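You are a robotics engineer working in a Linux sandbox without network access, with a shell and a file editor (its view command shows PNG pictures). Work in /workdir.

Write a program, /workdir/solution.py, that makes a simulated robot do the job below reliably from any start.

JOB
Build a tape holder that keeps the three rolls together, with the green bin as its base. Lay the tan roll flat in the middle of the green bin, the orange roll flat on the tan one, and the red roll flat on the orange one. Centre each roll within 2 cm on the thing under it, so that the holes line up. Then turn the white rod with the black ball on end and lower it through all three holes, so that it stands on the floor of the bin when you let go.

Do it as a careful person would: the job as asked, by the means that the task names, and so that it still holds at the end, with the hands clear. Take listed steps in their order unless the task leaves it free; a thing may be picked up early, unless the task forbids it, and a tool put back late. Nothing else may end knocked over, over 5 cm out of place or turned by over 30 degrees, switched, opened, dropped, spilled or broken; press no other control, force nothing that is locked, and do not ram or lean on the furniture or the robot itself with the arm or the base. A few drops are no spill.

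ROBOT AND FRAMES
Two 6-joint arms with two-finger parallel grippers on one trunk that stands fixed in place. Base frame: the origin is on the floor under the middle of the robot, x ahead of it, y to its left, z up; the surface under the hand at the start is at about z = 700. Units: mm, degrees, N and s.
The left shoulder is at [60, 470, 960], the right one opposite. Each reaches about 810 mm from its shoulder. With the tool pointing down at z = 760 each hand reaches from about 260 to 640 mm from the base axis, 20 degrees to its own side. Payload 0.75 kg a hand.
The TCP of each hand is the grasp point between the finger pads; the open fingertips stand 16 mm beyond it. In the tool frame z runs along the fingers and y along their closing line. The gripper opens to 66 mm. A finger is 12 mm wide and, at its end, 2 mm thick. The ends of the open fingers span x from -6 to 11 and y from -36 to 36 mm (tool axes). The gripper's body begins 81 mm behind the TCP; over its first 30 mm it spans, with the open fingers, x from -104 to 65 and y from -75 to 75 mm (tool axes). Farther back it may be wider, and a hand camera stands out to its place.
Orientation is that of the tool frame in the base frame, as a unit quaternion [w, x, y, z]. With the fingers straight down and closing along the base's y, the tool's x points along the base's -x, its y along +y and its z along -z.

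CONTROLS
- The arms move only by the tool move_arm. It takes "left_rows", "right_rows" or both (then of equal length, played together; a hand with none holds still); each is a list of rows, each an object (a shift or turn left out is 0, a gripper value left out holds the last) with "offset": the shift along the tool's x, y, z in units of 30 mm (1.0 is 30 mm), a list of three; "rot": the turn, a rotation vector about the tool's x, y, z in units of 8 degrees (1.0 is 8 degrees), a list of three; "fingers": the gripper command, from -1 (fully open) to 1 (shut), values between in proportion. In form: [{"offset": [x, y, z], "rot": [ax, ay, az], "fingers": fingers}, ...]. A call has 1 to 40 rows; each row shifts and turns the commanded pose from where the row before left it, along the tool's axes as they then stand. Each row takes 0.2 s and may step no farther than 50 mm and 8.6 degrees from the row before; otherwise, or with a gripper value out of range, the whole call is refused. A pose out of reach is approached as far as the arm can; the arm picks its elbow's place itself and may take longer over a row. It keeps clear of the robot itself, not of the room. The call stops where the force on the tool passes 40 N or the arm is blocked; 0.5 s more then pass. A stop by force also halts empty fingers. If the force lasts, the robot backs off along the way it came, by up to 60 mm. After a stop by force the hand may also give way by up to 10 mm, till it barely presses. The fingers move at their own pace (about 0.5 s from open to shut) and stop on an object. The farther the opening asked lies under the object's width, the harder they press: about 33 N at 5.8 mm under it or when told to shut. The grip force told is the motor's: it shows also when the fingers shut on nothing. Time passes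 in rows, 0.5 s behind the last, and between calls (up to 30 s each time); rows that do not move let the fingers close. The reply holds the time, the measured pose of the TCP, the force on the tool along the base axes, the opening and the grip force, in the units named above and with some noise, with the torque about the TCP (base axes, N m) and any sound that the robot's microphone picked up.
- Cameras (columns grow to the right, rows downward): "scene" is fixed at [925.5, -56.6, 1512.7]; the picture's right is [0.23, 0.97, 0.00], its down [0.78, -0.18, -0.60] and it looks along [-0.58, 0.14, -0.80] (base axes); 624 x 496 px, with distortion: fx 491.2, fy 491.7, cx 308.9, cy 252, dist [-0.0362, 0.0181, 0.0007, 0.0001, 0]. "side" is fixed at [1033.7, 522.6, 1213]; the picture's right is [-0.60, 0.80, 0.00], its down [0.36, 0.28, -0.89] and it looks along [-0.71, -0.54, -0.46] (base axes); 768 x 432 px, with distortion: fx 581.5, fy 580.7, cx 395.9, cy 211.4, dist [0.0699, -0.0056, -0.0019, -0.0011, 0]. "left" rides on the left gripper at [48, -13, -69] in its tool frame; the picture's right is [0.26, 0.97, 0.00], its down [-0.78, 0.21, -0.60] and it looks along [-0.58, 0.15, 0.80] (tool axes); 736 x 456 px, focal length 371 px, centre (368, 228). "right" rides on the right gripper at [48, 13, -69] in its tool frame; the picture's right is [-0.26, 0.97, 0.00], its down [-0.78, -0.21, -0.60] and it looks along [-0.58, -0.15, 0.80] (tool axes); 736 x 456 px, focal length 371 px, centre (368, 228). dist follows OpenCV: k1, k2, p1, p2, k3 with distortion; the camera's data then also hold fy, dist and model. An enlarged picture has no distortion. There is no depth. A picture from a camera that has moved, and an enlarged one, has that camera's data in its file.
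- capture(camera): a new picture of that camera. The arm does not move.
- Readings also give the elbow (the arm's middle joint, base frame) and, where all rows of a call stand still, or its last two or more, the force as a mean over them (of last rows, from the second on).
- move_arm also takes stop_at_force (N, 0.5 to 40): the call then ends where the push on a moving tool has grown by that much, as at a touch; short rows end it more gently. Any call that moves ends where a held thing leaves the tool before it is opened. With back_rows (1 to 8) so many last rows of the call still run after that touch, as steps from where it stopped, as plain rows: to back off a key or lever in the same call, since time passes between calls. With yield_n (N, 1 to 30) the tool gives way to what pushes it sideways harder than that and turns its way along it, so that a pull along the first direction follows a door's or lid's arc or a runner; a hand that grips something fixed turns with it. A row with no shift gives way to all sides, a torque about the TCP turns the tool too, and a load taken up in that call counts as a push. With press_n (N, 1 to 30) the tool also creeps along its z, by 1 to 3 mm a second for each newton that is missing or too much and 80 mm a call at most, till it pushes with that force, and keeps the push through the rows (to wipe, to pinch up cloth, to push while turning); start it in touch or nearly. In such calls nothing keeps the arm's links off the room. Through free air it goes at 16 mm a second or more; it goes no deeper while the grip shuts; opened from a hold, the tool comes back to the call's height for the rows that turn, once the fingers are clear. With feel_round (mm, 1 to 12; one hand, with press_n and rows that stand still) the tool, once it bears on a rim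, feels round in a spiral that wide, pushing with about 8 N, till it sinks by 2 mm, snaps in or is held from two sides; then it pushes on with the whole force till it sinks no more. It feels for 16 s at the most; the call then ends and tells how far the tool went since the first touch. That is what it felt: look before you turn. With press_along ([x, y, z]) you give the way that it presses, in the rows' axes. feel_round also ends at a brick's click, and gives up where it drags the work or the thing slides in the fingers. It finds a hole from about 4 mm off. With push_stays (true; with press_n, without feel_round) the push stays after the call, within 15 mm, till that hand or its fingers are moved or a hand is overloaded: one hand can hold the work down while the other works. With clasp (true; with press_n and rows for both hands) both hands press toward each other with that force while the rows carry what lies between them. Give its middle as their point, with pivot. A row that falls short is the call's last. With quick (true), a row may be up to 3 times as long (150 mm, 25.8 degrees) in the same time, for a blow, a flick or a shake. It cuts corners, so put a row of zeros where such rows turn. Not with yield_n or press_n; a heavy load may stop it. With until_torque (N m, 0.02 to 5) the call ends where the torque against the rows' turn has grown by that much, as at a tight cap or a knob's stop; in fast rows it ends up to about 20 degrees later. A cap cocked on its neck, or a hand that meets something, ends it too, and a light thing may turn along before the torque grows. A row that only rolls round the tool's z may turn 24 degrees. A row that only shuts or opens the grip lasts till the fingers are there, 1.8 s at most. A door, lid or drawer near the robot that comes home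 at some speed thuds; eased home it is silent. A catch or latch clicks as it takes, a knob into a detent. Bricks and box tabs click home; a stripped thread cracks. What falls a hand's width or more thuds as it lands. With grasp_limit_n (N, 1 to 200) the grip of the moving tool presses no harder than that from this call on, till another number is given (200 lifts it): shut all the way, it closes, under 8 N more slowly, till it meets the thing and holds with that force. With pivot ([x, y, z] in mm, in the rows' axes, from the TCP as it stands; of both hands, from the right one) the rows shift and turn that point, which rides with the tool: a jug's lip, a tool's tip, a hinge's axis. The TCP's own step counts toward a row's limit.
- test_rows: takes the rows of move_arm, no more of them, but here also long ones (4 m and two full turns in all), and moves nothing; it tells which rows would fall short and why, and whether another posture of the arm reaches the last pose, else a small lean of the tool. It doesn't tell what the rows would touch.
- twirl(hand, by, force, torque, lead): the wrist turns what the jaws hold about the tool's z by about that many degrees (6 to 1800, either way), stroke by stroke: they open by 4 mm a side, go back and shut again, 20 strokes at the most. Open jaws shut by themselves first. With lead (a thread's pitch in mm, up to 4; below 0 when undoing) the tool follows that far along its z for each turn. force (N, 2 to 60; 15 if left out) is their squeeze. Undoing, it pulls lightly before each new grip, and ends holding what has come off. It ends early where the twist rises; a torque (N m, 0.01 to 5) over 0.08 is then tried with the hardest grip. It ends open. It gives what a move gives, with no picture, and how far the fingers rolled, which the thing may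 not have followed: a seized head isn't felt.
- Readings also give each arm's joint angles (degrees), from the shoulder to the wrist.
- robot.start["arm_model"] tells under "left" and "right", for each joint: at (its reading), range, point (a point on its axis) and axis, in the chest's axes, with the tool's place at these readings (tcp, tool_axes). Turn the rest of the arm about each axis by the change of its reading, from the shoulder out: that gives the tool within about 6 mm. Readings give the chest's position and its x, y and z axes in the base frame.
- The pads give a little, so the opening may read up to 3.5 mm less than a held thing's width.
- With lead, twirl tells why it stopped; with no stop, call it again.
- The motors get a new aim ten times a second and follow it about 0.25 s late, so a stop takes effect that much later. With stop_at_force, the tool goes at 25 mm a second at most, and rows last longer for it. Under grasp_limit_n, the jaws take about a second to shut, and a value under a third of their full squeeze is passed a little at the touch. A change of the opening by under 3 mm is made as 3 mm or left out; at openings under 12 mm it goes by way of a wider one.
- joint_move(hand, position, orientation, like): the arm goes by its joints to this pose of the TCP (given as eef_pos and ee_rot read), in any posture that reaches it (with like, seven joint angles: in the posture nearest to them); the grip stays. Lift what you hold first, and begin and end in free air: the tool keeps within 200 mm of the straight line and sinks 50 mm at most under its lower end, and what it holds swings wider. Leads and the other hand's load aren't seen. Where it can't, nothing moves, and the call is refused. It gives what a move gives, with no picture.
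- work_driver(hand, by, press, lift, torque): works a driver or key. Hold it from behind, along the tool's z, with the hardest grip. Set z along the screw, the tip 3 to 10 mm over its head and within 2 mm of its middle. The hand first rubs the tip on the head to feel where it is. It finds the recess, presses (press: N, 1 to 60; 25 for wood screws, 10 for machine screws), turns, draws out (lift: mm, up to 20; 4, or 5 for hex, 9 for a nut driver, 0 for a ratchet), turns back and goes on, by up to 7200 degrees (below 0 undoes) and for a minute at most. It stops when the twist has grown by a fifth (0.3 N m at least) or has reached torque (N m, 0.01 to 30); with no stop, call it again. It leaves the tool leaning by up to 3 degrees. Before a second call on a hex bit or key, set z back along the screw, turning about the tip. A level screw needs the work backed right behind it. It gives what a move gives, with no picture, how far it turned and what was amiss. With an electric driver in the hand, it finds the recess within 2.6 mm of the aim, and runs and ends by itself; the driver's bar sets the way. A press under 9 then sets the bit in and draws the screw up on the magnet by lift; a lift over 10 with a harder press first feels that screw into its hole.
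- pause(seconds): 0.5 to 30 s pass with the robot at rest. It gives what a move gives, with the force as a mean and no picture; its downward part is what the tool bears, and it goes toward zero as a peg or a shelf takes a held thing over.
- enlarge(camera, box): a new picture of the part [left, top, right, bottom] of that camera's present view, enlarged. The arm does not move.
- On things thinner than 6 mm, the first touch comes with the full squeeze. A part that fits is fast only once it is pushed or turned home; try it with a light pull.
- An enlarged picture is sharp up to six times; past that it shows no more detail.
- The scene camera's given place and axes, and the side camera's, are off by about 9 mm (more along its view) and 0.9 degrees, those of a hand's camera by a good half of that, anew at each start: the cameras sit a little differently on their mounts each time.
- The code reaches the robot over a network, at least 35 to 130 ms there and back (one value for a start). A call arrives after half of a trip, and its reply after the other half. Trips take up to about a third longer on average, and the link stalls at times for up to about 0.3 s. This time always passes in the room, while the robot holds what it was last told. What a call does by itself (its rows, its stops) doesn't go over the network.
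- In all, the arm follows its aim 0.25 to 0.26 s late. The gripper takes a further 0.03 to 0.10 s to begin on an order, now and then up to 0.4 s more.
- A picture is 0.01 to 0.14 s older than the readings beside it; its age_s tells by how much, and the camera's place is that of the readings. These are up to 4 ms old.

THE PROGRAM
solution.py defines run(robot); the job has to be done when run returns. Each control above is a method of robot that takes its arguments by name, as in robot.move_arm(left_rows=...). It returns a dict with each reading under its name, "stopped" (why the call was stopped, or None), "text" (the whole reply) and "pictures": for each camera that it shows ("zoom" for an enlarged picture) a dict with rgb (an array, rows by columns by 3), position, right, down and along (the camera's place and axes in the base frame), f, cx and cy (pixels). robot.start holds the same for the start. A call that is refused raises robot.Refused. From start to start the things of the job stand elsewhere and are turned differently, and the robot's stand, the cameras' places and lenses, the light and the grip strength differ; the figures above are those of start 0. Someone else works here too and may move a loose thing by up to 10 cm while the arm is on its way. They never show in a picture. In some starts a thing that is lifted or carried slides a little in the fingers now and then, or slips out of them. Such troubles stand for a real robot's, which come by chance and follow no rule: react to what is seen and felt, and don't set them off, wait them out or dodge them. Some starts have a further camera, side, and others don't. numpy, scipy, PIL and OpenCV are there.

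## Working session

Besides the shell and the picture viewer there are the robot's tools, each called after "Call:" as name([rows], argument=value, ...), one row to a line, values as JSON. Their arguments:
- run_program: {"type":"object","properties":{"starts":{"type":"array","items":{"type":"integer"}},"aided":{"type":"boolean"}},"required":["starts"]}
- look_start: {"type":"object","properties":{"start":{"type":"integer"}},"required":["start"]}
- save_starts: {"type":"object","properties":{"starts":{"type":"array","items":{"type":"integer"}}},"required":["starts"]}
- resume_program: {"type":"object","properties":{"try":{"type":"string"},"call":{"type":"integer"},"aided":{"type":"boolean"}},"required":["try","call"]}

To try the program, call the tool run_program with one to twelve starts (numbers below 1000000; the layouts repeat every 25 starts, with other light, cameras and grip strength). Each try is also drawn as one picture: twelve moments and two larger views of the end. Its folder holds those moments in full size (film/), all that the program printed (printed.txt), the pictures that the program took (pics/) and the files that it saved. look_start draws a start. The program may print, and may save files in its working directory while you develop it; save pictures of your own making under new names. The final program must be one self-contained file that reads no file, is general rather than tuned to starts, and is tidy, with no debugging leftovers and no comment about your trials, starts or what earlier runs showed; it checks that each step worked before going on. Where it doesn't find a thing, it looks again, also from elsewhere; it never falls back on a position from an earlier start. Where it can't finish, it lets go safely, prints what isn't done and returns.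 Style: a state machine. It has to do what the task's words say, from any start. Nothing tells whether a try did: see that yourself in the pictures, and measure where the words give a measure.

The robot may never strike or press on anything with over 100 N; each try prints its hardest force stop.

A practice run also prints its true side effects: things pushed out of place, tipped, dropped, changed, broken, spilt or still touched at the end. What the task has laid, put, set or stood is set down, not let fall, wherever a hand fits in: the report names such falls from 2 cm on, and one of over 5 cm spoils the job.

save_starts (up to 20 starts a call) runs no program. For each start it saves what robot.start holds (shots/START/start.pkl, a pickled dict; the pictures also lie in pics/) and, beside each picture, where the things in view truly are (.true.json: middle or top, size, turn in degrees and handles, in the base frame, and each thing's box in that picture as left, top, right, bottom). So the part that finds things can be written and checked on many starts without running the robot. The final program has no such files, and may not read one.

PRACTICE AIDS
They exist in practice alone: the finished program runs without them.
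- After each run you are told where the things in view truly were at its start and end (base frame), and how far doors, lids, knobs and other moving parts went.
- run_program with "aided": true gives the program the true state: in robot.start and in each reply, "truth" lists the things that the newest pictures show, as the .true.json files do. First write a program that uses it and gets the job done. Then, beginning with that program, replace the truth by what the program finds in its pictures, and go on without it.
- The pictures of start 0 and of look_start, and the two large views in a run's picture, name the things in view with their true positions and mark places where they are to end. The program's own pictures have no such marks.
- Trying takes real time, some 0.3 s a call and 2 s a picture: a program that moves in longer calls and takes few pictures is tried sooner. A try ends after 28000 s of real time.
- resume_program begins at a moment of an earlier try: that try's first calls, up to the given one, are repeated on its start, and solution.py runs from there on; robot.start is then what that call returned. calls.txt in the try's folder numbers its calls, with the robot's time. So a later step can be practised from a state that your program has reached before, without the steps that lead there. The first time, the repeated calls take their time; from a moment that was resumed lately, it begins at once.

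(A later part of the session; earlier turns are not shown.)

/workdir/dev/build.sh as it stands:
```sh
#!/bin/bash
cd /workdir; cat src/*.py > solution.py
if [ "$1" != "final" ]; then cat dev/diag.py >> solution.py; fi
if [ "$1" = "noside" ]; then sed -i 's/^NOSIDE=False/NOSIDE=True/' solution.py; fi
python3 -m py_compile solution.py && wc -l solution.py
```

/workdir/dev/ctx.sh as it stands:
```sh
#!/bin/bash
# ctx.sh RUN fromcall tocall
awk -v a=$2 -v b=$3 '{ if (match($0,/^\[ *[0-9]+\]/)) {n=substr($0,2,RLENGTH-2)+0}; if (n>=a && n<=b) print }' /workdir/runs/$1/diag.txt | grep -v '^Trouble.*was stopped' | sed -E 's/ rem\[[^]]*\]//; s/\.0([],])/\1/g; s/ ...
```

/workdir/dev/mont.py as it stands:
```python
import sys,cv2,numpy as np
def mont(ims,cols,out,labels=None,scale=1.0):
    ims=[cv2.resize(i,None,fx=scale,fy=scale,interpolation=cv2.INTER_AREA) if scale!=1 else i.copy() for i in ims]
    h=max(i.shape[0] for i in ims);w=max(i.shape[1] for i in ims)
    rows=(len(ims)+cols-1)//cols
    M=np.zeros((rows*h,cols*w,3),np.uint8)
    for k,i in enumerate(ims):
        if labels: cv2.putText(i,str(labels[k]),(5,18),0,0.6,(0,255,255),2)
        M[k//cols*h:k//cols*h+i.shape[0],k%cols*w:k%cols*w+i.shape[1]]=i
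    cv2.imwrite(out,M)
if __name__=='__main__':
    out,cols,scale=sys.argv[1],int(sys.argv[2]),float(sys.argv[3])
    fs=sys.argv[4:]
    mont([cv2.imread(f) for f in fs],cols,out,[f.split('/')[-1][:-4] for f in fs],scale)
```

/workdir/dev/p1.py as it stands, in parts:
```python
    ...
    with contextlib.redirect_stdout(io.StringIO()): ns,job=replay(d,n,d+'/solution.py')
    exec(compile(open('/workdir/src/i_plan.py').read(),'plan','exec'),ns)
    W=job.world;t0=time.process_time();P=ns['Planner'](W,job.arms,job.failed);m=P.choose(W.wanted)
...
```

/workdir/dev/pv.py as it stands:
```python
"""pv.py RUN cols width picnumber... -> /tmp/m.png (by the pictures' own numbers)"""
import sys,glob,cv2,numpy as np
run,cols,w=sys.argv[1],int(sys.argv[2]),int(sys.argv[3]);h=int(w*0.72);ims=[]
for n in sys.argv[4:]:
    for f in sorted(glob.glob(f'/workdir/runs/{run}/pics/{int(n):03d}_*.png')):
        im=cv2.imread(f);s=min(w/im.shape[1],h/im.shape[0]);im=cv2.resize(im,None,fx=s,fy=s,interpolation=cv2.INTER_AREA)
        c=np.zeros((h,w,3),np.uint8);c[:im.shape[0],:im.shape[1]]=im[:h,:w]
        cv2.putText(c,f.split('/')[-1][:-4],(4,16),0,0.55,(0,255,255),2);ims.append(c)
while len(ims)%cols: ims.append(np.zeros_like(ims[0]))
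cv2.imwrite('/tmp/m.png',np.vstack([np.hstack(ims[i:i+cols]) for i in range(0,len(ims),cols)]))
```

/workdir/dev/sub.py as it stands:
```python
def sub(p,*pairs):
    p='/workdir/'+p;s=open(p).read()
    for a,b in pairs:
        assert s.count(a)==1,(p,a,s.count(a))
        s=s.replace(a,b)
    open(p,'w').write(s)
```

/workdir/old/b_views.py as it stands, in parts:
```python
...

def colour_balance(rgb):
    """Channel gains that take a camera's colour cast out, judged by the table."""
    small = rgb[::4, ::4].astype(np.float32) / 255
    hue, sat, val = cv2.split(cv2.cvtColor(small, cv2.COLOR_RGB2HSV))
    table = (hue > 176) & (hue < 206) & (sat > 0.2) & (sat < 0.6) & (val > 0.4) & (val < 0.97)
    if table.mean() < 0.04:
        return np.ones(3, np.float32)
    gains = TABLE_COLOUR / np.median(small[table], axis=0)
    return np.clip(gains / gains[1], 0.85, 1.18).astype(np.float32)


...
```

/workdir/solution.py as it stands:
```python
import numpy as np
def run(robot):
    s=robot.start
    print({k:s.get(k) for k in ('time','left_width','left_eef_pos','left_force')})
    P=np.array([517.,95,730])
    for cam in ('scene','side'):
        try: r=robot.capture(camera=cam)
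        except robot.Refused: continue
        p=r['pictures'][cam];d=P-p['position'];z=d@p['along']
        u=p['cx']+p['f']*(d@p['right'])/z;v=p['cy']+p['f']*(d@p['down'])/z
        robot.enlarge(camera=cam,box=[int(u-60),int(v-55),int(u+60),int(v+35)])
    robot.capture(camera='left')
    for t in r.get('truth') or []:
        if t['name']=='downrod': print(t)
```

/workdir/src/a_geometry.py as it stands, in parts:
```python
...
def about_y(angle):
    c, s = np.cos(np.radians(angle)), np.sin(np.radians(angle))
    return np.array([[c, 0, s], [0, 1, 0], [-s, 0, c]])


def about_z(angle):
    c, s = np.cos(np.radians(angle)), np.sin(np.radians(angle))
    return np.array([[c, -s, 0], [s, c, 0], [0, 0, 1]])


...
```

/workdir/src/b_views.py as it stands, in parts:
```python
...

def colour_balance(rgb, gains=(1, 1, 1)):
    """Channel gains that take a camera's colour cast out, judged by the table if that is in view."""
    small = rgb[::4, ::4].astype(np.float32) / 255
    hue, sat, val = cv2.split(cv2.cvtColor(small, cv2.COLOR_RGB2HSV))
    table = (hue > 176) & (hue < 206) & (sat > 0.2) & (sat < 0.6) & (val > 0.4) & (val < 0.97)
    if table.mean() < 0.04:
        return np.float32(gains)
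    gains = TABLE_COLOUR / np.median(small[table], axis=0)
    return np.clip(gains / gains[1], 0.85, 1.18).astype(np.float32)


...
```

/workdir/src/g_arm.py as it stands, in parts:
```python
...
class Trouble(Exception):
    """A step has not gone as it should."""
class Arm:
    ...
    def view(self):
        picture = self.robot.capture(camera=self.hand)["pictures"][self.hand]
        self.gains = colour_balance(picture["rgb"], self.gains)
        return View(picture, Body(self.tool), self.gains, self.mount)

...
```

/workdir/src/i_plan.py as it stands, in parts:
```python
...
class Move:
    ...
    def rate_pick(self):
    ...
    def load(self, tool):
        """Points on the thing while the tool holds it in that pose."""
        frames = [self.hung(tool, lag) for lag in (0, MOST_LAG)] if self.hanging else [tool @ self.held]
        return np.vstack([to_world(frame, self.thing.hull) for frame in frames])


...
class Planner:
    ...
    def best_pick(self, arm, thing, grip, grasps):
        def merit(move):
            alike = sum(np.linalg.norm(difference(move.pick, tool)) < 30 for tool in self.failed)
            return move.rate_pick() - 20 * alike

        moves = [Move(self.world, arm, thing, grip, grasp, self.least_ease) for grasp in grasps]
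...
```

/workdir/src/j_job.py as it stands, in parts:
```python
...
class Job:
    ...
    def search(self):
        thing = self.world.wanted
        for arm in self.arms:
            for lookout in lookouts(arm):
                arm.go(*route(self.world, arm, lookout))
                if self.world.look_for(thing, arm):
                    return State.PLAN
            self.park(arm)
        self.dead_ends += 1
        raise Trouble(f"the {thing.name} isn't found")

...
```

View /tmp/m.png

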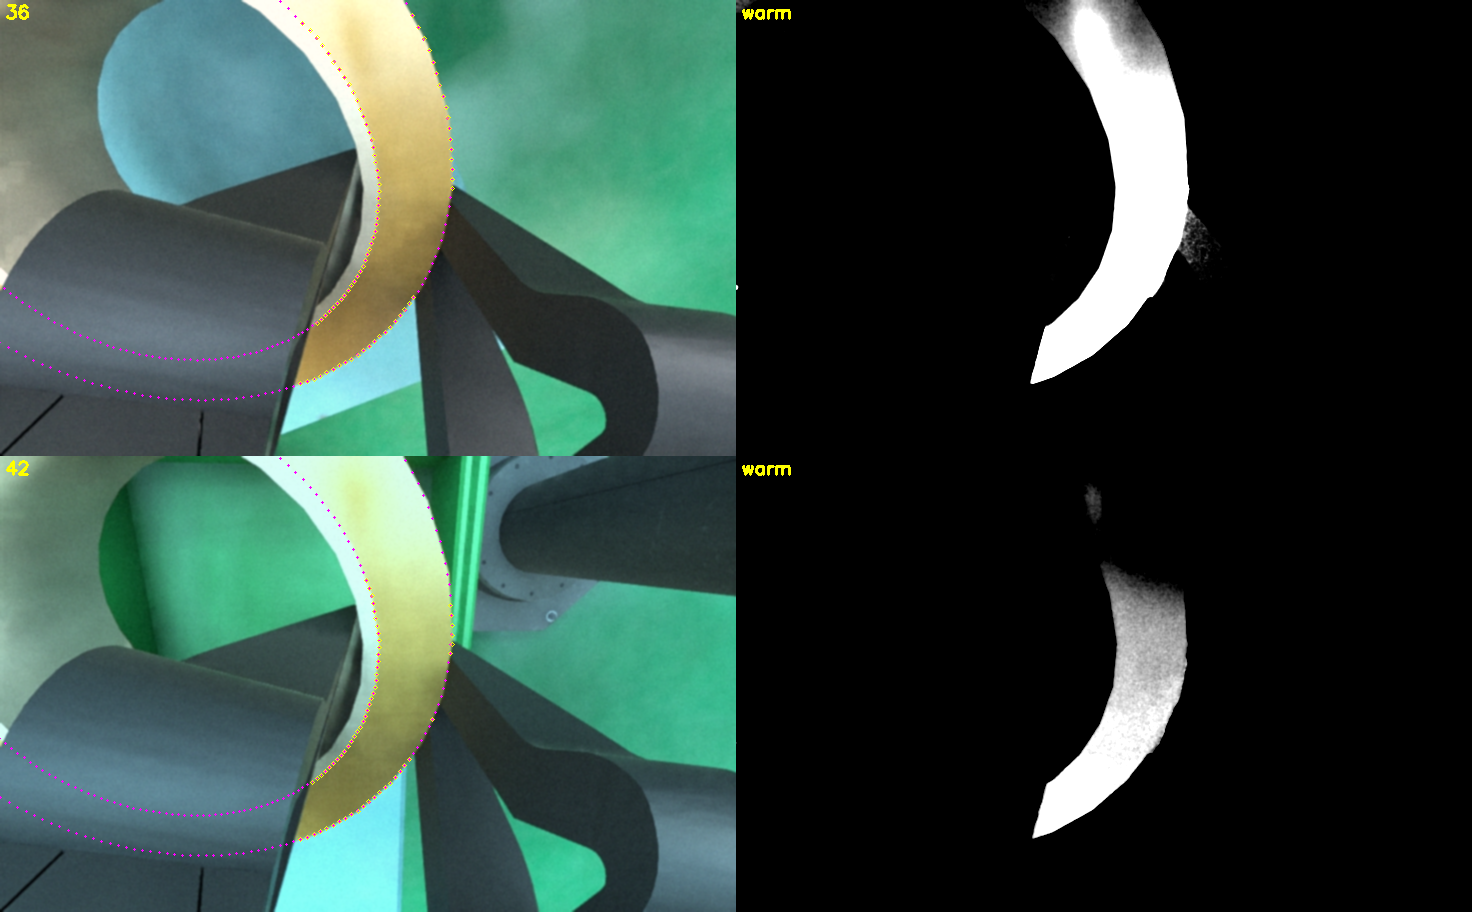

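```bash
cd /workdir/dev && cat > gains.py <<'E'
from common import *
from PIL import Image
def cb(rgb):
    small = rgb[::4, ::4].astype(np.float32) / 255
    hue, sat, val = cv2.split(cv2.cvtColor(small, cv2.COLOR_RGB2HSV))
    table = (hue > 176) & (hue < 206) & (sat > 0.2) & (sat < 0.6) & (val > 0.4) & (val < 0.97)
    if table.mean()<0.01: return table.mean(),np.full(3,np.nan)
    g=TABLE_COLOUR/np.median(small[table],axis=0);return table.mean(),g/g[1]
np.set_printoptions(precision=3)
for d in sorted(glob.glob('/workdir/runs/026_*')+glob.glob('/workdir/runs/031_*')+glob.glob('/workdir/runs/023_*')):
    for h in HANDS:
        R=[cb(np.array(Image.open(f).convert('RGB'))) for f in sorted(glob.glob(d+f'/pics/*_{h}.png'))]
        s=np.array([r[0] for r in R]);g=np.array([r[1] for r in R])[:,[0,2]]
        big=s>0.25;small=(s>0.04)&~big
        ref=np.median(g[big],axis=0)
        print(d[-12:],h[0],'start %.2f'%s[0],g[0]-ref,'ref',ref,'big: worst',abs(g[big]-ref).max(0),'small: worst',abs(g[small]-ref).max(0) if small.any() else '',big.sum(),small.sum())
E
python3 gains.py
```

```text
023_start100 l start 0.23 [-0.013 -0.002] ref [1.023 1.061] big: worst [0.013 0.005] small: worst [0.049 0.015] 6 32
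023_start100 r start 0.38 [-0.014  0.   ] ref [1.036 1.002] big: worst [0.014 0.005] small: worst [0.018 0.005] 5 5
023_start101 l start 0.51 [0.008 0.003] ref [1.004 1.02 ] big: worst [0.025 0.006] small: worst [0.029 0.007] 12 11
023_start101 r start 0.28 [ 0.001 -0.003] ref [0.977 1.057] big: worst [0.042 0.011] small: worst [0.024 0.006] 11 7
023_start102 l start 0.42 [0.004 0.   ] ref [1.006 0.984] big: worst [0.027 0.006] small: worst [0.026 0.007] 13 9
023_start102 r start 0.26 [ 0.001 -0.002] ref [0.979 0.979] big: worst [0.015 0.005] small: worst [0.038 0.003] 9 6
023_start103 l start 0.51 [ 0.005 -0.002] ref [1.021 0.988] big: worst [0.022 0.009] small: worst [0.023 0.005] 12 12
023_start103 r start 0.29 [0.016 0.   ] ref [1.031 0.937] big: worst [0.021 0.003] small: worst [0.043 0.011] 5 6
023_start104 l start 0.45 [0.014 0.005] ref [0.993 0.956] big: worst [0.014 0.011] small: worst [0.02 0.01] 5 7
023_start104 r start 0.40 [ 0.012 -0.007] ref [1.01  0.936] big: worst [0.013 0.007] small: worst [0.014 0.007] 10 8
023_start105 l start 0.24 [-0.009 -0.006] ref [1.002 1.032] big: worst [0.02  0.008] small: worst [0.029 0.02 ] 14 29
023_start105 r start 0.40 [0.002 0.002] ref [0.995 1.018] big: worst [0.044 0.015] small: worst [0.058 0.014] 8 10
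023_start106 l start 0.42 [0.002 0.002] ref [1.035 0.976] big: worst [0.019 0.006] small: worst [0.017 0.009] 11 12
023_start106 r start 0.33 [ 0.    -0.001] ref [0.973 1.013] big: worst [0.016 0.005] small: worst [0.034 0.012] 10 8
023_start107 l start 0.23 [-0.008 -0.001] ref [1.021 1.048] big: worst [0.012 0.009] small: worst [0.016 0.014] 12 7
023_start107 r start 0.44 [0.008 0.   ] ref [1.044 1.036] big: worst [0.056 0.008] small: worst [0.039 0.006] 11 9
023_start108 l start 0.37 [ 0.001 -0.001] ref [1.04  1.022] big: worst [0.023 0.009] small: worst [0.019 0.007] 18 12
023_start108 r start 0.22 [-0.009  0.   ] ref [0.925 1.081] big: worst [0.008 0.007] small: worst [0.016 0.005] 9 8
023_start109 l start 0.30 [0.021 0.005] ref [0.954 1.001] big: worst [0.023 0.01 ] small: worst [0.047 0.012] 10 29
023_start109 r start 0.47 [0.001 0.   ] ref [0.961 1.004] big: worst [0.012 0.004] small: worst  9 0
023_start110 l start 0.41 [-0.005  0.004] ref [1.034 0.995] big: worst [0.008 0.004] small: worst  10 0
023_start110 r start 0.14 [-0.034 -0.011] ref [1.052 0.963] big: worst [0.023 0.008] small: worst [0.034 0.011] 16 24
023_start111 l start 0.49 [ 0.013 -0.006] ref [0.961 1.001] big: worst [0.027 0.006] small: worst [0.011 0.009] 10 11
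023_start111 r start 0.35 [ 0.004 -0.002] ref [0.97  0.982] big: worst [0.013 0.007] small: worst [0.013 0.003] 10 7
026_start212 l start 0.49 [ 0.002 -0.002] ref [1.041 0.977] big: worst [0.037 0.005] small: worst [0.033 0.004] 11 11
026_start212 r start 0.22 [-0.01 -0.  ] ref [1.015 1.002] big: worst [0.007 0.004] small: worst [0.025 0.004] 7 11
026_start213 l start 0.35 [0.003 0.006] ref [1.011 1.002] big: worst [0.015 0.011] small: worst [0.024 0.015] 11 18
026_start213 r start 0.46 [-0.  0.] ref [0.997 1.006] big: worst [0.013 0.004] small: worst [0.013 0.007] 5 5
026_start214 l start 0.17 [-0.016  0.001] ref [1.072 0.967] big: worst [0.019 0.006] small: worst [0.287 0.083] 10 39
026_start214 r start 0.39 [ 0.014 -0.001] ref [0.997 0.989] big: worst [0.024 0.012] small: worst [0.029 0.016] 8 9
026_start215 l start 0.29 [ 0.01 -0.  ] ref [1.055 0.982] big: worst [0.03  0.004] small: worst [0.029 0.007] 19 10
026_start215 r start 0.44 [ 0.027 -0.002] ref [1.134 0.962] big: worst [0.034 0.003] small: worst [0.051 0.016] 5 17
026_start216 l start 0.39 [ 0.004 -0.002] ref [1.026 0.958] big: worst [0.022 0.004] small: worst [0.014 0.007] 17 11
026_start216 r start 0.42 [0.017 0.004] ref [0.969 0.976] big: worst [0.022 0.008] small: worst [0.026 0.007] 10 8
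026_start217 l start 0.34 [ 0.003 -0.   ] ref [1.009 1.041] big: worst [0.024 0.009] small: worst [0.017 0.006] 24 10
026_start217 r start 0.48 [0.011 0.   ] ref [1.022 0.988] big: worst [0.015 0.006] small: worst [0.018 0.009] 9 2
026_start218 l start 0.52 [0.015 0.001] ref [0.989 0.998] big: worst [0.015 0.016] small: worst [0.032 0.017] 8 13
026_start218 r start 0.38 [-0.013 -0.008] ref [0.977 0.997] big: worst [0.027 0.008] small: worst [0.04  0.009] 7 8
026_start219 l start 0.32 [-0.007  0.001] ref [1.065 0.974] big: worst [0.015 0.01 ] small: worst [0.018 0.008] 17 27
026_start219 r start 0.43 [0.017 0.   ] ref [0.995 1.012] big: worst [0.021 0.01 ] small: worst [0.025 0.011] 11 22
026_start220 l start 0.51 [0. 0.] ref [1.073 0.952] big: worst [0.032 0.007] small: worst [0.014 0.008] 9 12
026_start220 r start 0.33 [ 0.029 -0.007] ref [1.05  0.975] big: worst [0.029 0.007] small: worst [0.027 0.007] 5 6
026_start221 l start 0.37 [-0.009 -0.001] ref [0.981 1.017] big: worst [0.021 0.004] small: worst [0.024 0.006] 9 13
026_start221 r start 0.39 [ 0.016 -0.003] ref [0.946 1.006] big: worst [0.023 0.005] small: worst [0.006 0.005] 20 3
026_start222 l start 0.45 [ 0.014 -0.003] ref [1.003 1.023] big: worst [0.033 0.01 ] small: worst [0.016 0.005] 31 6
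026_start222 r start 0.28 [0.013 0.002] ref [0.942 1.05 ] big: worst [0.03  0.005] small: worst [0.023 0.008] 7 11
026_start223 l start 0.29 [ 0.008 -0.001] ref [1.067 0.998] big: worst [0.01  0.006] small: worst [0.02  0.006] 14 10
026_start223 r start 0.31 [0.003 0.   ] ref [1.105 0.954] big: worst [0.02  0.005] small: worst [0.056 0.008] 7 12
031_start214 l start 0.17 [-0.016  0.   ] ref [1.072 0.968] big: worst [0.011 0.003] small: worst [0.304 0.02 ] 7 23
031_start214 r start 0.39 [ 0.014 -0.002] ref [0.998 0.991] big: worst [0.014 0.004] small: worst [0.037 0.009] 6 13
031_start219 l start 0.32 [0.006 0.003] ref [1.052 0.972] big: worst [0.013 0.003] small: worst [0.015 0.009] 9 19
031_start219 r start 0.43 [0.008 0.001] ref [1.004 1.011] big: worst [0.009 0.008] small: worst [0.013 0.01 ] 7 11
031_start221 l start 0.37 [-0.013  0.   ] ref [0.985 1.016] big: worst [0.022 0.009] small: worst [0.028 0.007] 9 10
031_start221 r start 0.39 [ 0.015 -0.005] ref [0.947 1.008] big: worst [0.016 0.005] small: worst [0.006 0.003] 14 4
031_start222 l start 0.45 [ 0.013 -0.002] ref [1.004 1.023] big: worst [0.025 0.005] small: worst [0.014 0.006] 85 5
031_start222 r start 0.28 [0.008 0.002] ref [0.946 1.05 ] big: worst [0.026 0.004] small: worst [0.034 0.006] 7 11
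```

```bash
cd /workdir && python3 - <<'E'
import sys;sys.path.insert(0,'dev')
from sub import sub
sub('src/b_views.py',('def colour_balance(rgb, gains=(1, 1, 1)):','def colour_balance(rgb):'),('        return np.float32(gains)\n','        return np.ones(3, np.float32)\n'))
sub('src/g_arm.py',('''        self.gains = colour_balance(picture["rgb"], self.gains)
''',''))
sub('src/i_plan.py',('''            return move.rate_pick() - 20 * alike
''','''            return move.rate_pick() - 20 * alike if alike < 2 else -np.inf
'''))
sub('src/j_job.py',('''            self.dead_ends += 1
            raise Trouble(f"no hand can get''','''            self.failed, self.dead_ends = [], self.dead_ends + 1
            raise Trouble(f"no hand can get'''))
E
grep -c "rod has caught" runs/0[12]*/diag.txt runs/03*/diag.txt | grep -v ':0'; cd dev; cat > foot.py <<'E'
"""foot.py RUN...: true foot offset from the holes while the rod goes in"""
from common import *
for run in sys.argv[1:]:
    L=pickle.load(open(f'/workdir/runs/{run}/log.pkl','rb'));T={};out=[];last=None
    for i,(n,kw,r) in enumerate(L):
        if not isinstance(r,dict): continue
        for t in r.get('truth') or []: T[t['name']]=t
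        rod=T.get('downrod')
        if n=='enlarge' and rod and rod['tilt']>70 and rod['centre'][2]>790 and 'warning tape roll' in T:
            c=np.array(rod['centre']);ax=about_z(rod['yaw'])@about_y(-rod['tilt'])@[1,0,0];foot=c-100*ax
            o=foot[:2]-T['warning tape roll']['centre'][:2]
            s='%d:z%.0f(%.0f,%.0f)t%d'%(i,foot[2]-706,o[0],o[1],90-rod['tilt'])
            if np.hypot(*o)<40 and s.split(':')[1]!=last: out.append(s);last=s.split(':')[1]
    print(run,' '.join(out))
E
python3 foot.py $(cd ../runs; ls -d 023_* 031_* 022_*)
```

```text
runs/021_start12/diag.txt:2
022_start10 221:z183(9,2)t1 223:z182(9,3)t1 226:z171(3,3)t0 230:z118(3,3)t0 233:z79(0,1)t0 236:z35(1,0)t0 240:z0(2,3)t0
022_start12 153:z180(19,-3)t0 156:z161(7,4)t2 159:z166(0,1)t0 162:z117(6,3)t1 165:z80(-1,3)t0 168:z34(0,3)t0 171:z0(1,1)t0
022_start15 152:z176(-9,2)t1 154:z176(-8,2)t1 157:z167(1,-0)t1 160:z121(2,-0)t0 163:z78(1,1)t1 166:z32(1,-0)t1 170:z1(3,-0)t-1 175:z0(1,-1)t0
022_start19 183:z178(2,3)t0 188:z122(-1,1)t1 191:z77(-2,1)t1 194:z33(-1,-1)t0 198:z0(-3,-1)t1 203:z0(-3,0)t0
022_start22 224:z180(1,1)t-1 229:z160(0,2)t0 232:z164(1,4)t-1 236:z122(1,4)t-1 239:z78(3,4)t-1 242:z33(0,2)t-1 245:z0(1,1)t0
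022_start8 172:z183(4,-7)t-3 175:z160(-2,-0)t1 178:z163(-1,1)t1 181:z121(-2,0)t0 184:z77(1,1)t0 188:z34(-3,2)t1 192:z0(-0,1)t1 197:z0(0,1)t0
023_start100 293:z180(15,1)t2 297:z166(-1,-1)t0 301:z119(-1,-2)t0 305:z75(-1,-2)t0 309:z32(-1,0)t0 314:z1(-1,0)t2 320:z0(0,0)t0
023_start101 195:z185(1,3)t0 198:z186(1,3)t0 202:z164(0,-1)t0 206:z121(1,0)t0 210:z76(-1,1)t1 211:z76(-1,2)t1 214:z33(-3,-2)t1 215:z33(-3,-1)t1 219:z0(-0,-1)t1 220:z0(-0,0)t1 225:z0(-1,-0)t0
023_start102 182:z177(-11,9)t3 185:z178(-11,8)t3 189:z161(-4,0)t1 194:z119(1,1)t0 198:z76(0,2)t0 199:z75(0,2)t0 202:z31(0,2)t0 207:z0(-2,-2)t1 213:z0(-1,-3)t0
023_start103 192:z181(2,-5)t2 196:z168(-0,-0)t1 200:z119(-1,-0)t0 204:z74(-1,-2)t1 205:z74(-1,-1)t1 209:z33(-1,1)t0 214:z0(0,-1)t0
023_start104 175:z177(-1,-2)t0 178:z176(-2,-3)t1 182:z121(1,0)t0 186:z75(2,1)t0 190:z33(0,0)t0 191:z32(0,0)t0 195:z0(2,-3)t0 201:z0(1,-5)t0
023_start105 306:z171(2,1)t0 310:z119(-3,4)t1 315:z76(-2,2)t1 319:z29(-2,5)t1 324:z0(-1,2)t1 330:z0(-1,2)t0
023_start106 170:z183(5,-4)t0 177:z166(0,0)t0 181:z121(0,-0)t0 185:z77(1,3)t-1 189:z32(1,1)t-1 194:z0(0,-0)t1 200:z0(0,-1)t0
023_start107 233:z183(-7,9)t2 234:z183(-8,9)t2 240:z162(0,1)t0 245:z117(0,-1)t0 249:z78(0,1)t0 250:z77(0,1)t0 253:z31(2,0)t0 258:z0(-1,-1)t1 264:z0(0,0)t0
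023_start108 258:z176(8,1)t1 265:z159(-1,2)t0 269:z164(-1,1)t0 273:z120(-2,1)t-1 278:z75(-1,3)t0 282:z33(1,1)t0 283:z32(1,1)t0 287:z0(-1,0)t0 293:z0(-3,0)t0
023_start109 218:z185(0,2)t0 222:z169(0,0)t0 226:z121(0,-1)t0 230:z78(0,0)t0 234:z34(1,-1)t0 239:z0(0,-4)t0 245:z0(-1,-3)t0
023_start110 232:z187(7,-4)t1 236:z168(-1,-0)t1 241:z117(-3,1)t1 245:z78(1,0)t0 249:z32(-1,-0)t1 254:z0(-2,0)t1 260:z0(-1,0)t0
023_start111 169:z179(-2,3)t0 176:z164(0,0)t0 180:z118(0,-1)t0 185:z77(0,-1)t0 189:z33(0,0)t0 194:z0(-1,2)t1 200:z0(-2,4)t0
031_start214 234:z188(28,-5)t1 238:z162(6,5)t1 242:z120(0,1)t0 247:z74(0,2)t0 251:z31(1,1)t0 256:z0(0,-2)t0 262:z0(0,-1)t0
031_start219 232:z178(-6,4)t3 240:z117(-4,3)t2 245:z76(0,-1)t0 249:z31(0,1)t0 254:z0(-2,0)t0 260:z0(-1,1)t0
031_start221 171:z184(16,11)t5 178:z163(2,2)t0 182:z124(1,4)t-1 186:z80(1,3)t-1 190:z34(1,3)t-1 191:z33(1,3)t-1 195:z0(-2,-1)t0
031_start222 
```

```bash
cd /workdir && dev/build.sh && python3 dev/pv.py 026_start221 4 400 255 256 257 259 260 261 263 264 265 269 270 271 && awk '$1>=215 && $1<=250' runs/026_start221/calls.txt | tr '\n' ';'
```

```text
2076 solution.py
215 241.9 s move_arm;216 242.9 s move_arm;217 243.9 s move_arm;218 244.7 s move_arm;219 244.8 s capture;220 247.0 s move_arm;221 247.1 s capture;222 247.2 s capture;223 247.9 s enlarge;224 248.0 s enlarge;225 248.2 s capture;226 249.0 s enlarge;227 249.1 s enlarge;228 251.4 s move_arm;229 251.5 s capture;230 252.2 s enlarge;231 252.3 s enlarge;232 255.3 s move_arm;233 255.4 s capture;234 256.3 s enlarge;235 256.4 s enlarge;236 259.9 s move_arm;237 260.0 s capture;238 260.8 s enlarge;239 260.9 s enlarge;240 263.0 s move_arm;241 265.4 s move_arm;242 265.4 s capture;243 266.2 s enlarge;244 266.3 s enlarge;245 269.8 s move_arm;246 269.9 s capture;247 270.6 s enlarge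;248 270.7 s enlarge;249 273.4 s move_arm;250 274.4 s move_arm;
```

View /tmp/m.png

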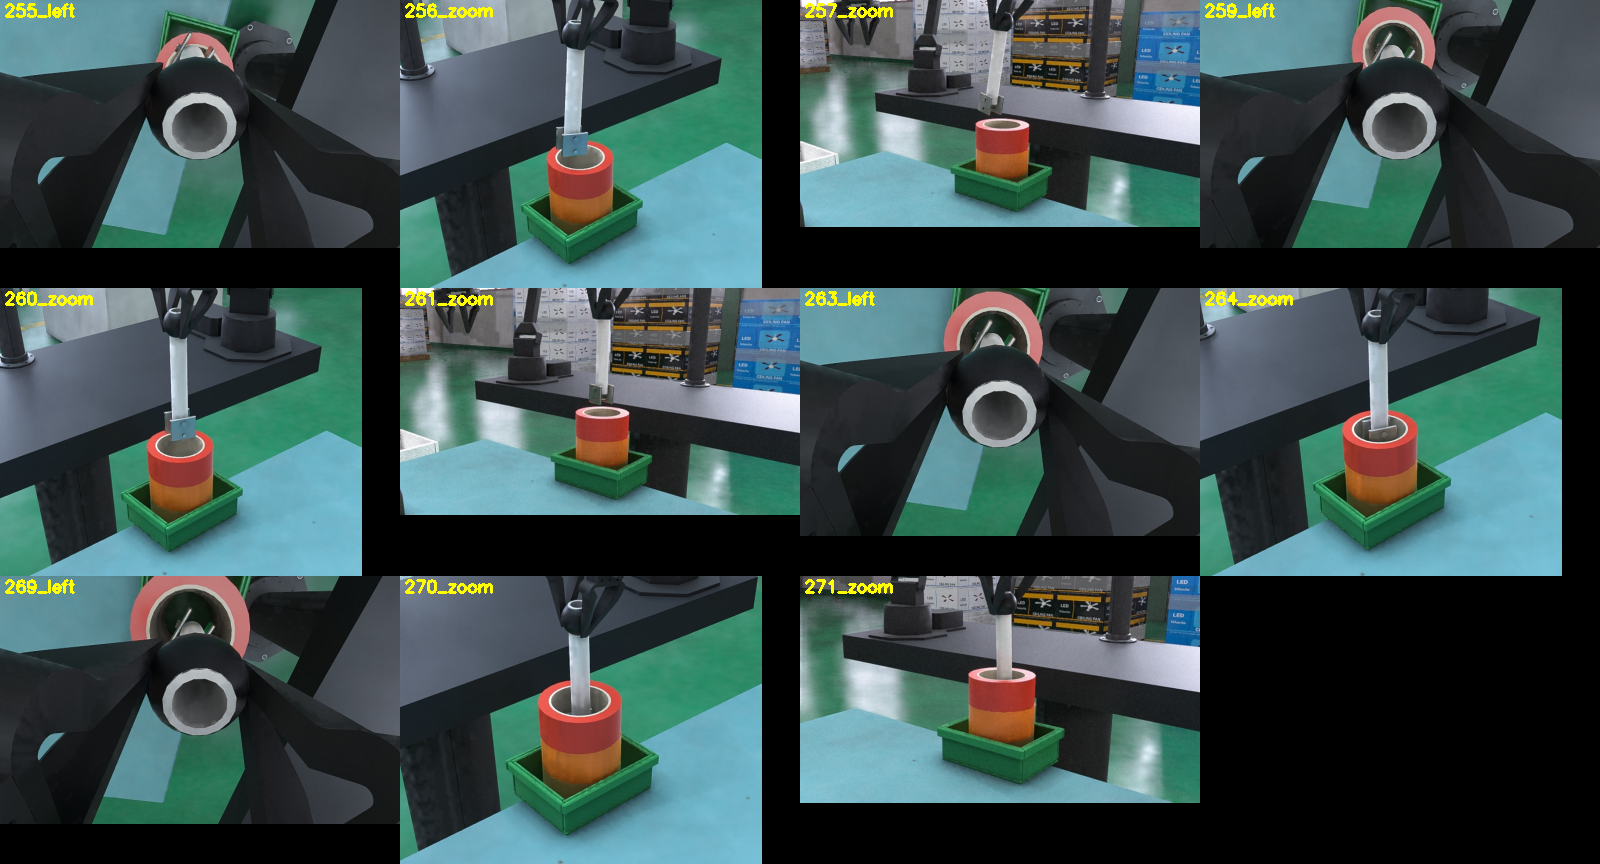

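```bash
cd /workdir && python3 dev/pv.py 026_start221 3 520 233 234 235 237 238 239 244 251 252 && awk '$1>=195 && $1<=220' runs/026_start221/calls.txt | tr '\n' ';'
```

```text
195 207.6 s capture;196 209.8 s move_arm;197 214.2 s move_arm;198 215.6 s move_arm;199 224.3 s move_arm;200 226.9 s move_arm;201 227.0 s capture;202 229.0 s move_arm;203 233.3 s move_arm;204 233.4 s capture;205 233.4 s capture;206 234.3 s enlarge;207 234.4 s enlarge;208 234.6 s capture;209 235.3 s enlarge;210 235.4 s enlarge;211 237.7 s move_arm;212 237.8 s capture;213 238.5 s enlarge;214 238.6 s enlarge;215 241.9 s move_arm;216 242.9 s move_arm;217 243.9 s move_arm;218 244.7 s move_arm;219 244.8 s capture;220 247.0 s move_arm;
```

View /tmp/m.png

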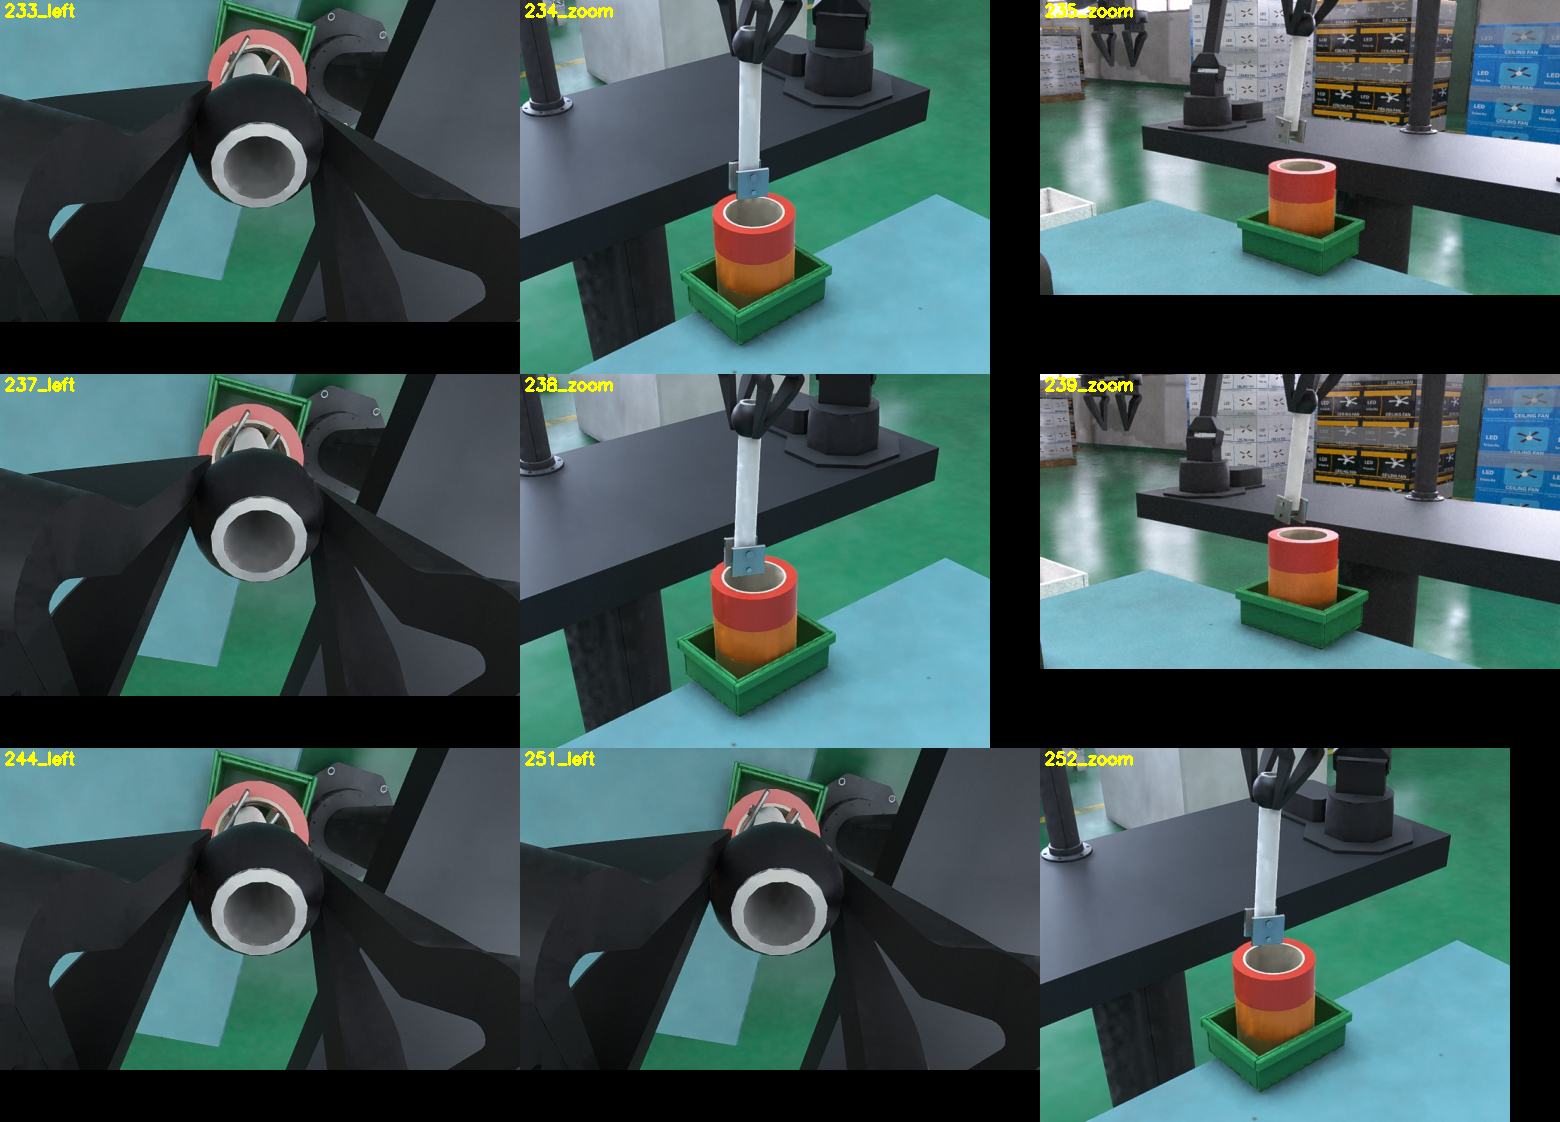

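```bash
cd /workdir && dev/ctx.sh 031_start221 155 200; cat dev/m1.py | head -50
```

```text
[158] approach->GRASP w55.6 tool[534 192.6 768.8] off[-0.3 -0.4 0.3 0.7 -0 -3.5] true[603 230 721] tilt0 est-true[-0.3 -0.2 0] tilt0.0
[161] grasp ->LIFT w38.9 tool[541 185 723] true[603 229 721] tilt0 est-true[-0.3 0.8 0] tilt0.0
[162] lift ->UPEND w37.8 tool[540.2 190.8 907.4] true[548 183 825] tilt88 est-true[54.7 46.8 -104] tilt0.0 hang11 ball[5 0 3.6]
[167] upend ->CARRY w37.3 tool[523.4 196.1 921.2] true[533 184 841] tilt100 est-true[-4.6 -7.9 -0.5] tilt74.8 at[539 -150 -0 29] hang14 ball[-1.8 1.4 0.6]
[172] carry ->ALIGN w37.3 tool[344.2 44 1071.5] true[353 49 990] tilt85 est-true[175.4 127.1 -149.5] tilt74.8 at[514 -146 3 14] hang14 ball[-1.8 1.4 0.6]
[179] align ->LOWER w37.3 tool[343 44.1 1049.3] true[344 47 969] tilt90 est-true[-0.6 -0.3 -2.1] tilt89.0 inbin[-3 -1.1 239] ph0.0 hang18 ball[-1.4 0.4 -0.1]
[196] lower ->RELEASE w37.0 tool[341.8 42.6 886.9] true[341 44 806] tilt90 est-true[4.2 -0.9 0.5] tilt88.0 inbin[0.1 -4 76] ph1.0 hang19 ball[-0.3 -0.5 -1.8]
"""dumps the hand pictures of the held rod"""
from replay import *
import io,contextlib
out=[]
for d in sys.argv[1:]:
    d='/workdir/runs/'+d;ns={};exec(compile(open(d+'/solution.py').read(),'sol','exec'),ns)
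    P=Player(d);W=ns['World'];f=W.measure;keep={}
    init=ns['Job'].__init__
    def new(self,robot): keep['job']=self;init(self,robot)
    ns['Job'].__init__=new
    def g(arm,thing,guesses):
        held=None
        try:
            r=f(arm,thing,guesses);held=r[0];return r
        finally:
            m=keep['job'].move
            if thing.name=='rod':
                out.append(dict(run=d[14:],n=P.n,file=P.files[P.n,arm.hand],meta=P.log[P.n][2]['pictures'][arm.hand],mount=arm.mount,gains=arm.gains,guesses=guesses,nominal=inverse(m.grasp),tube=m.grip is ns['TUBE'],held=held))
    W.measure=staticmethod(g)
    with contextlib.redirect_stdout(io.StringIO()):
        try: ns['run'](P)
        except Stop: pass
    print(d,len(out),flush=True)
pickle.dump(out,open('/workdir/dev/rodheld.pkl','wb'))
```

```bash
cd /workdir && ls && ls src dev && wc -l src/*.py && cat dev/build.sh
```

```text
__pycache__
dev
old
pics
runs
shots
solution.py
src
start0
dev:
a.png
brief.sh
build.sh
c1.py
c2.py
c3.py
c4.py
cases.py
colstat.py
common.py
ctx.sh
diag.py
dump.py
exp_base.py
exp_lean.py
f1.py
f2.py
f3.py
foot.py
gains.py
k1.py
k2.py
kin0.py
m0.png
m1.png
m1.py
m2.png
m2.py
mont.py
mot.py
mount.py
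mount2.py
mount3.py
mount4.py
mounts.pkl
p1.py
pics.py
plot.py
pv.py
r1.py
r2.py
r3.py
r4.py
r5.py
r6.py
r7.py
replay.py
rodheld.pkl
scene_edge.py
show.sh
sid.py
sub.py
summ.py
t1.py
t10.py
t11.py
t12.py
t2.py
t214.py
t222.py
t222b.py
t3.py
t4.py
t5.py
t6.py
t7.py
t8.py
t9.py
v1.py
v2.py
v3.py
v4.py
w1.py
z1.py
z2.py
z3.py
z4.py
zooms.pkl

src:
a_geometry.py
b_views.py
c_things.py
d_fit.py
e_find.py
f_chain.py
g_arm.py
h_world.py
i_plan.py
j_job.py
  122 src/a_geometry.py
  112 src/b_views.py
  270 src/c_things.py
  143 src/d_fit.py
   79 src/e_find.py
   48 src/f_chain.py
  154 src/g_arm.py
  337 src/h_world.py
  405 src/i_plan.py
  315 src/j_job.py
 1985 total
#!/bin/bash
cd /workdir; cat src/*.py > solution.py
if [ "$1" != "final" ]; then cat dev/diag.py >> solution.py; fi
if [ "$1" = "noside" ]; then sed -i 's/^NOSIDE=False/NOSIDE=True/' solution.py; fi
python3 -m py_compile solution.py && wc -l solution.py
```

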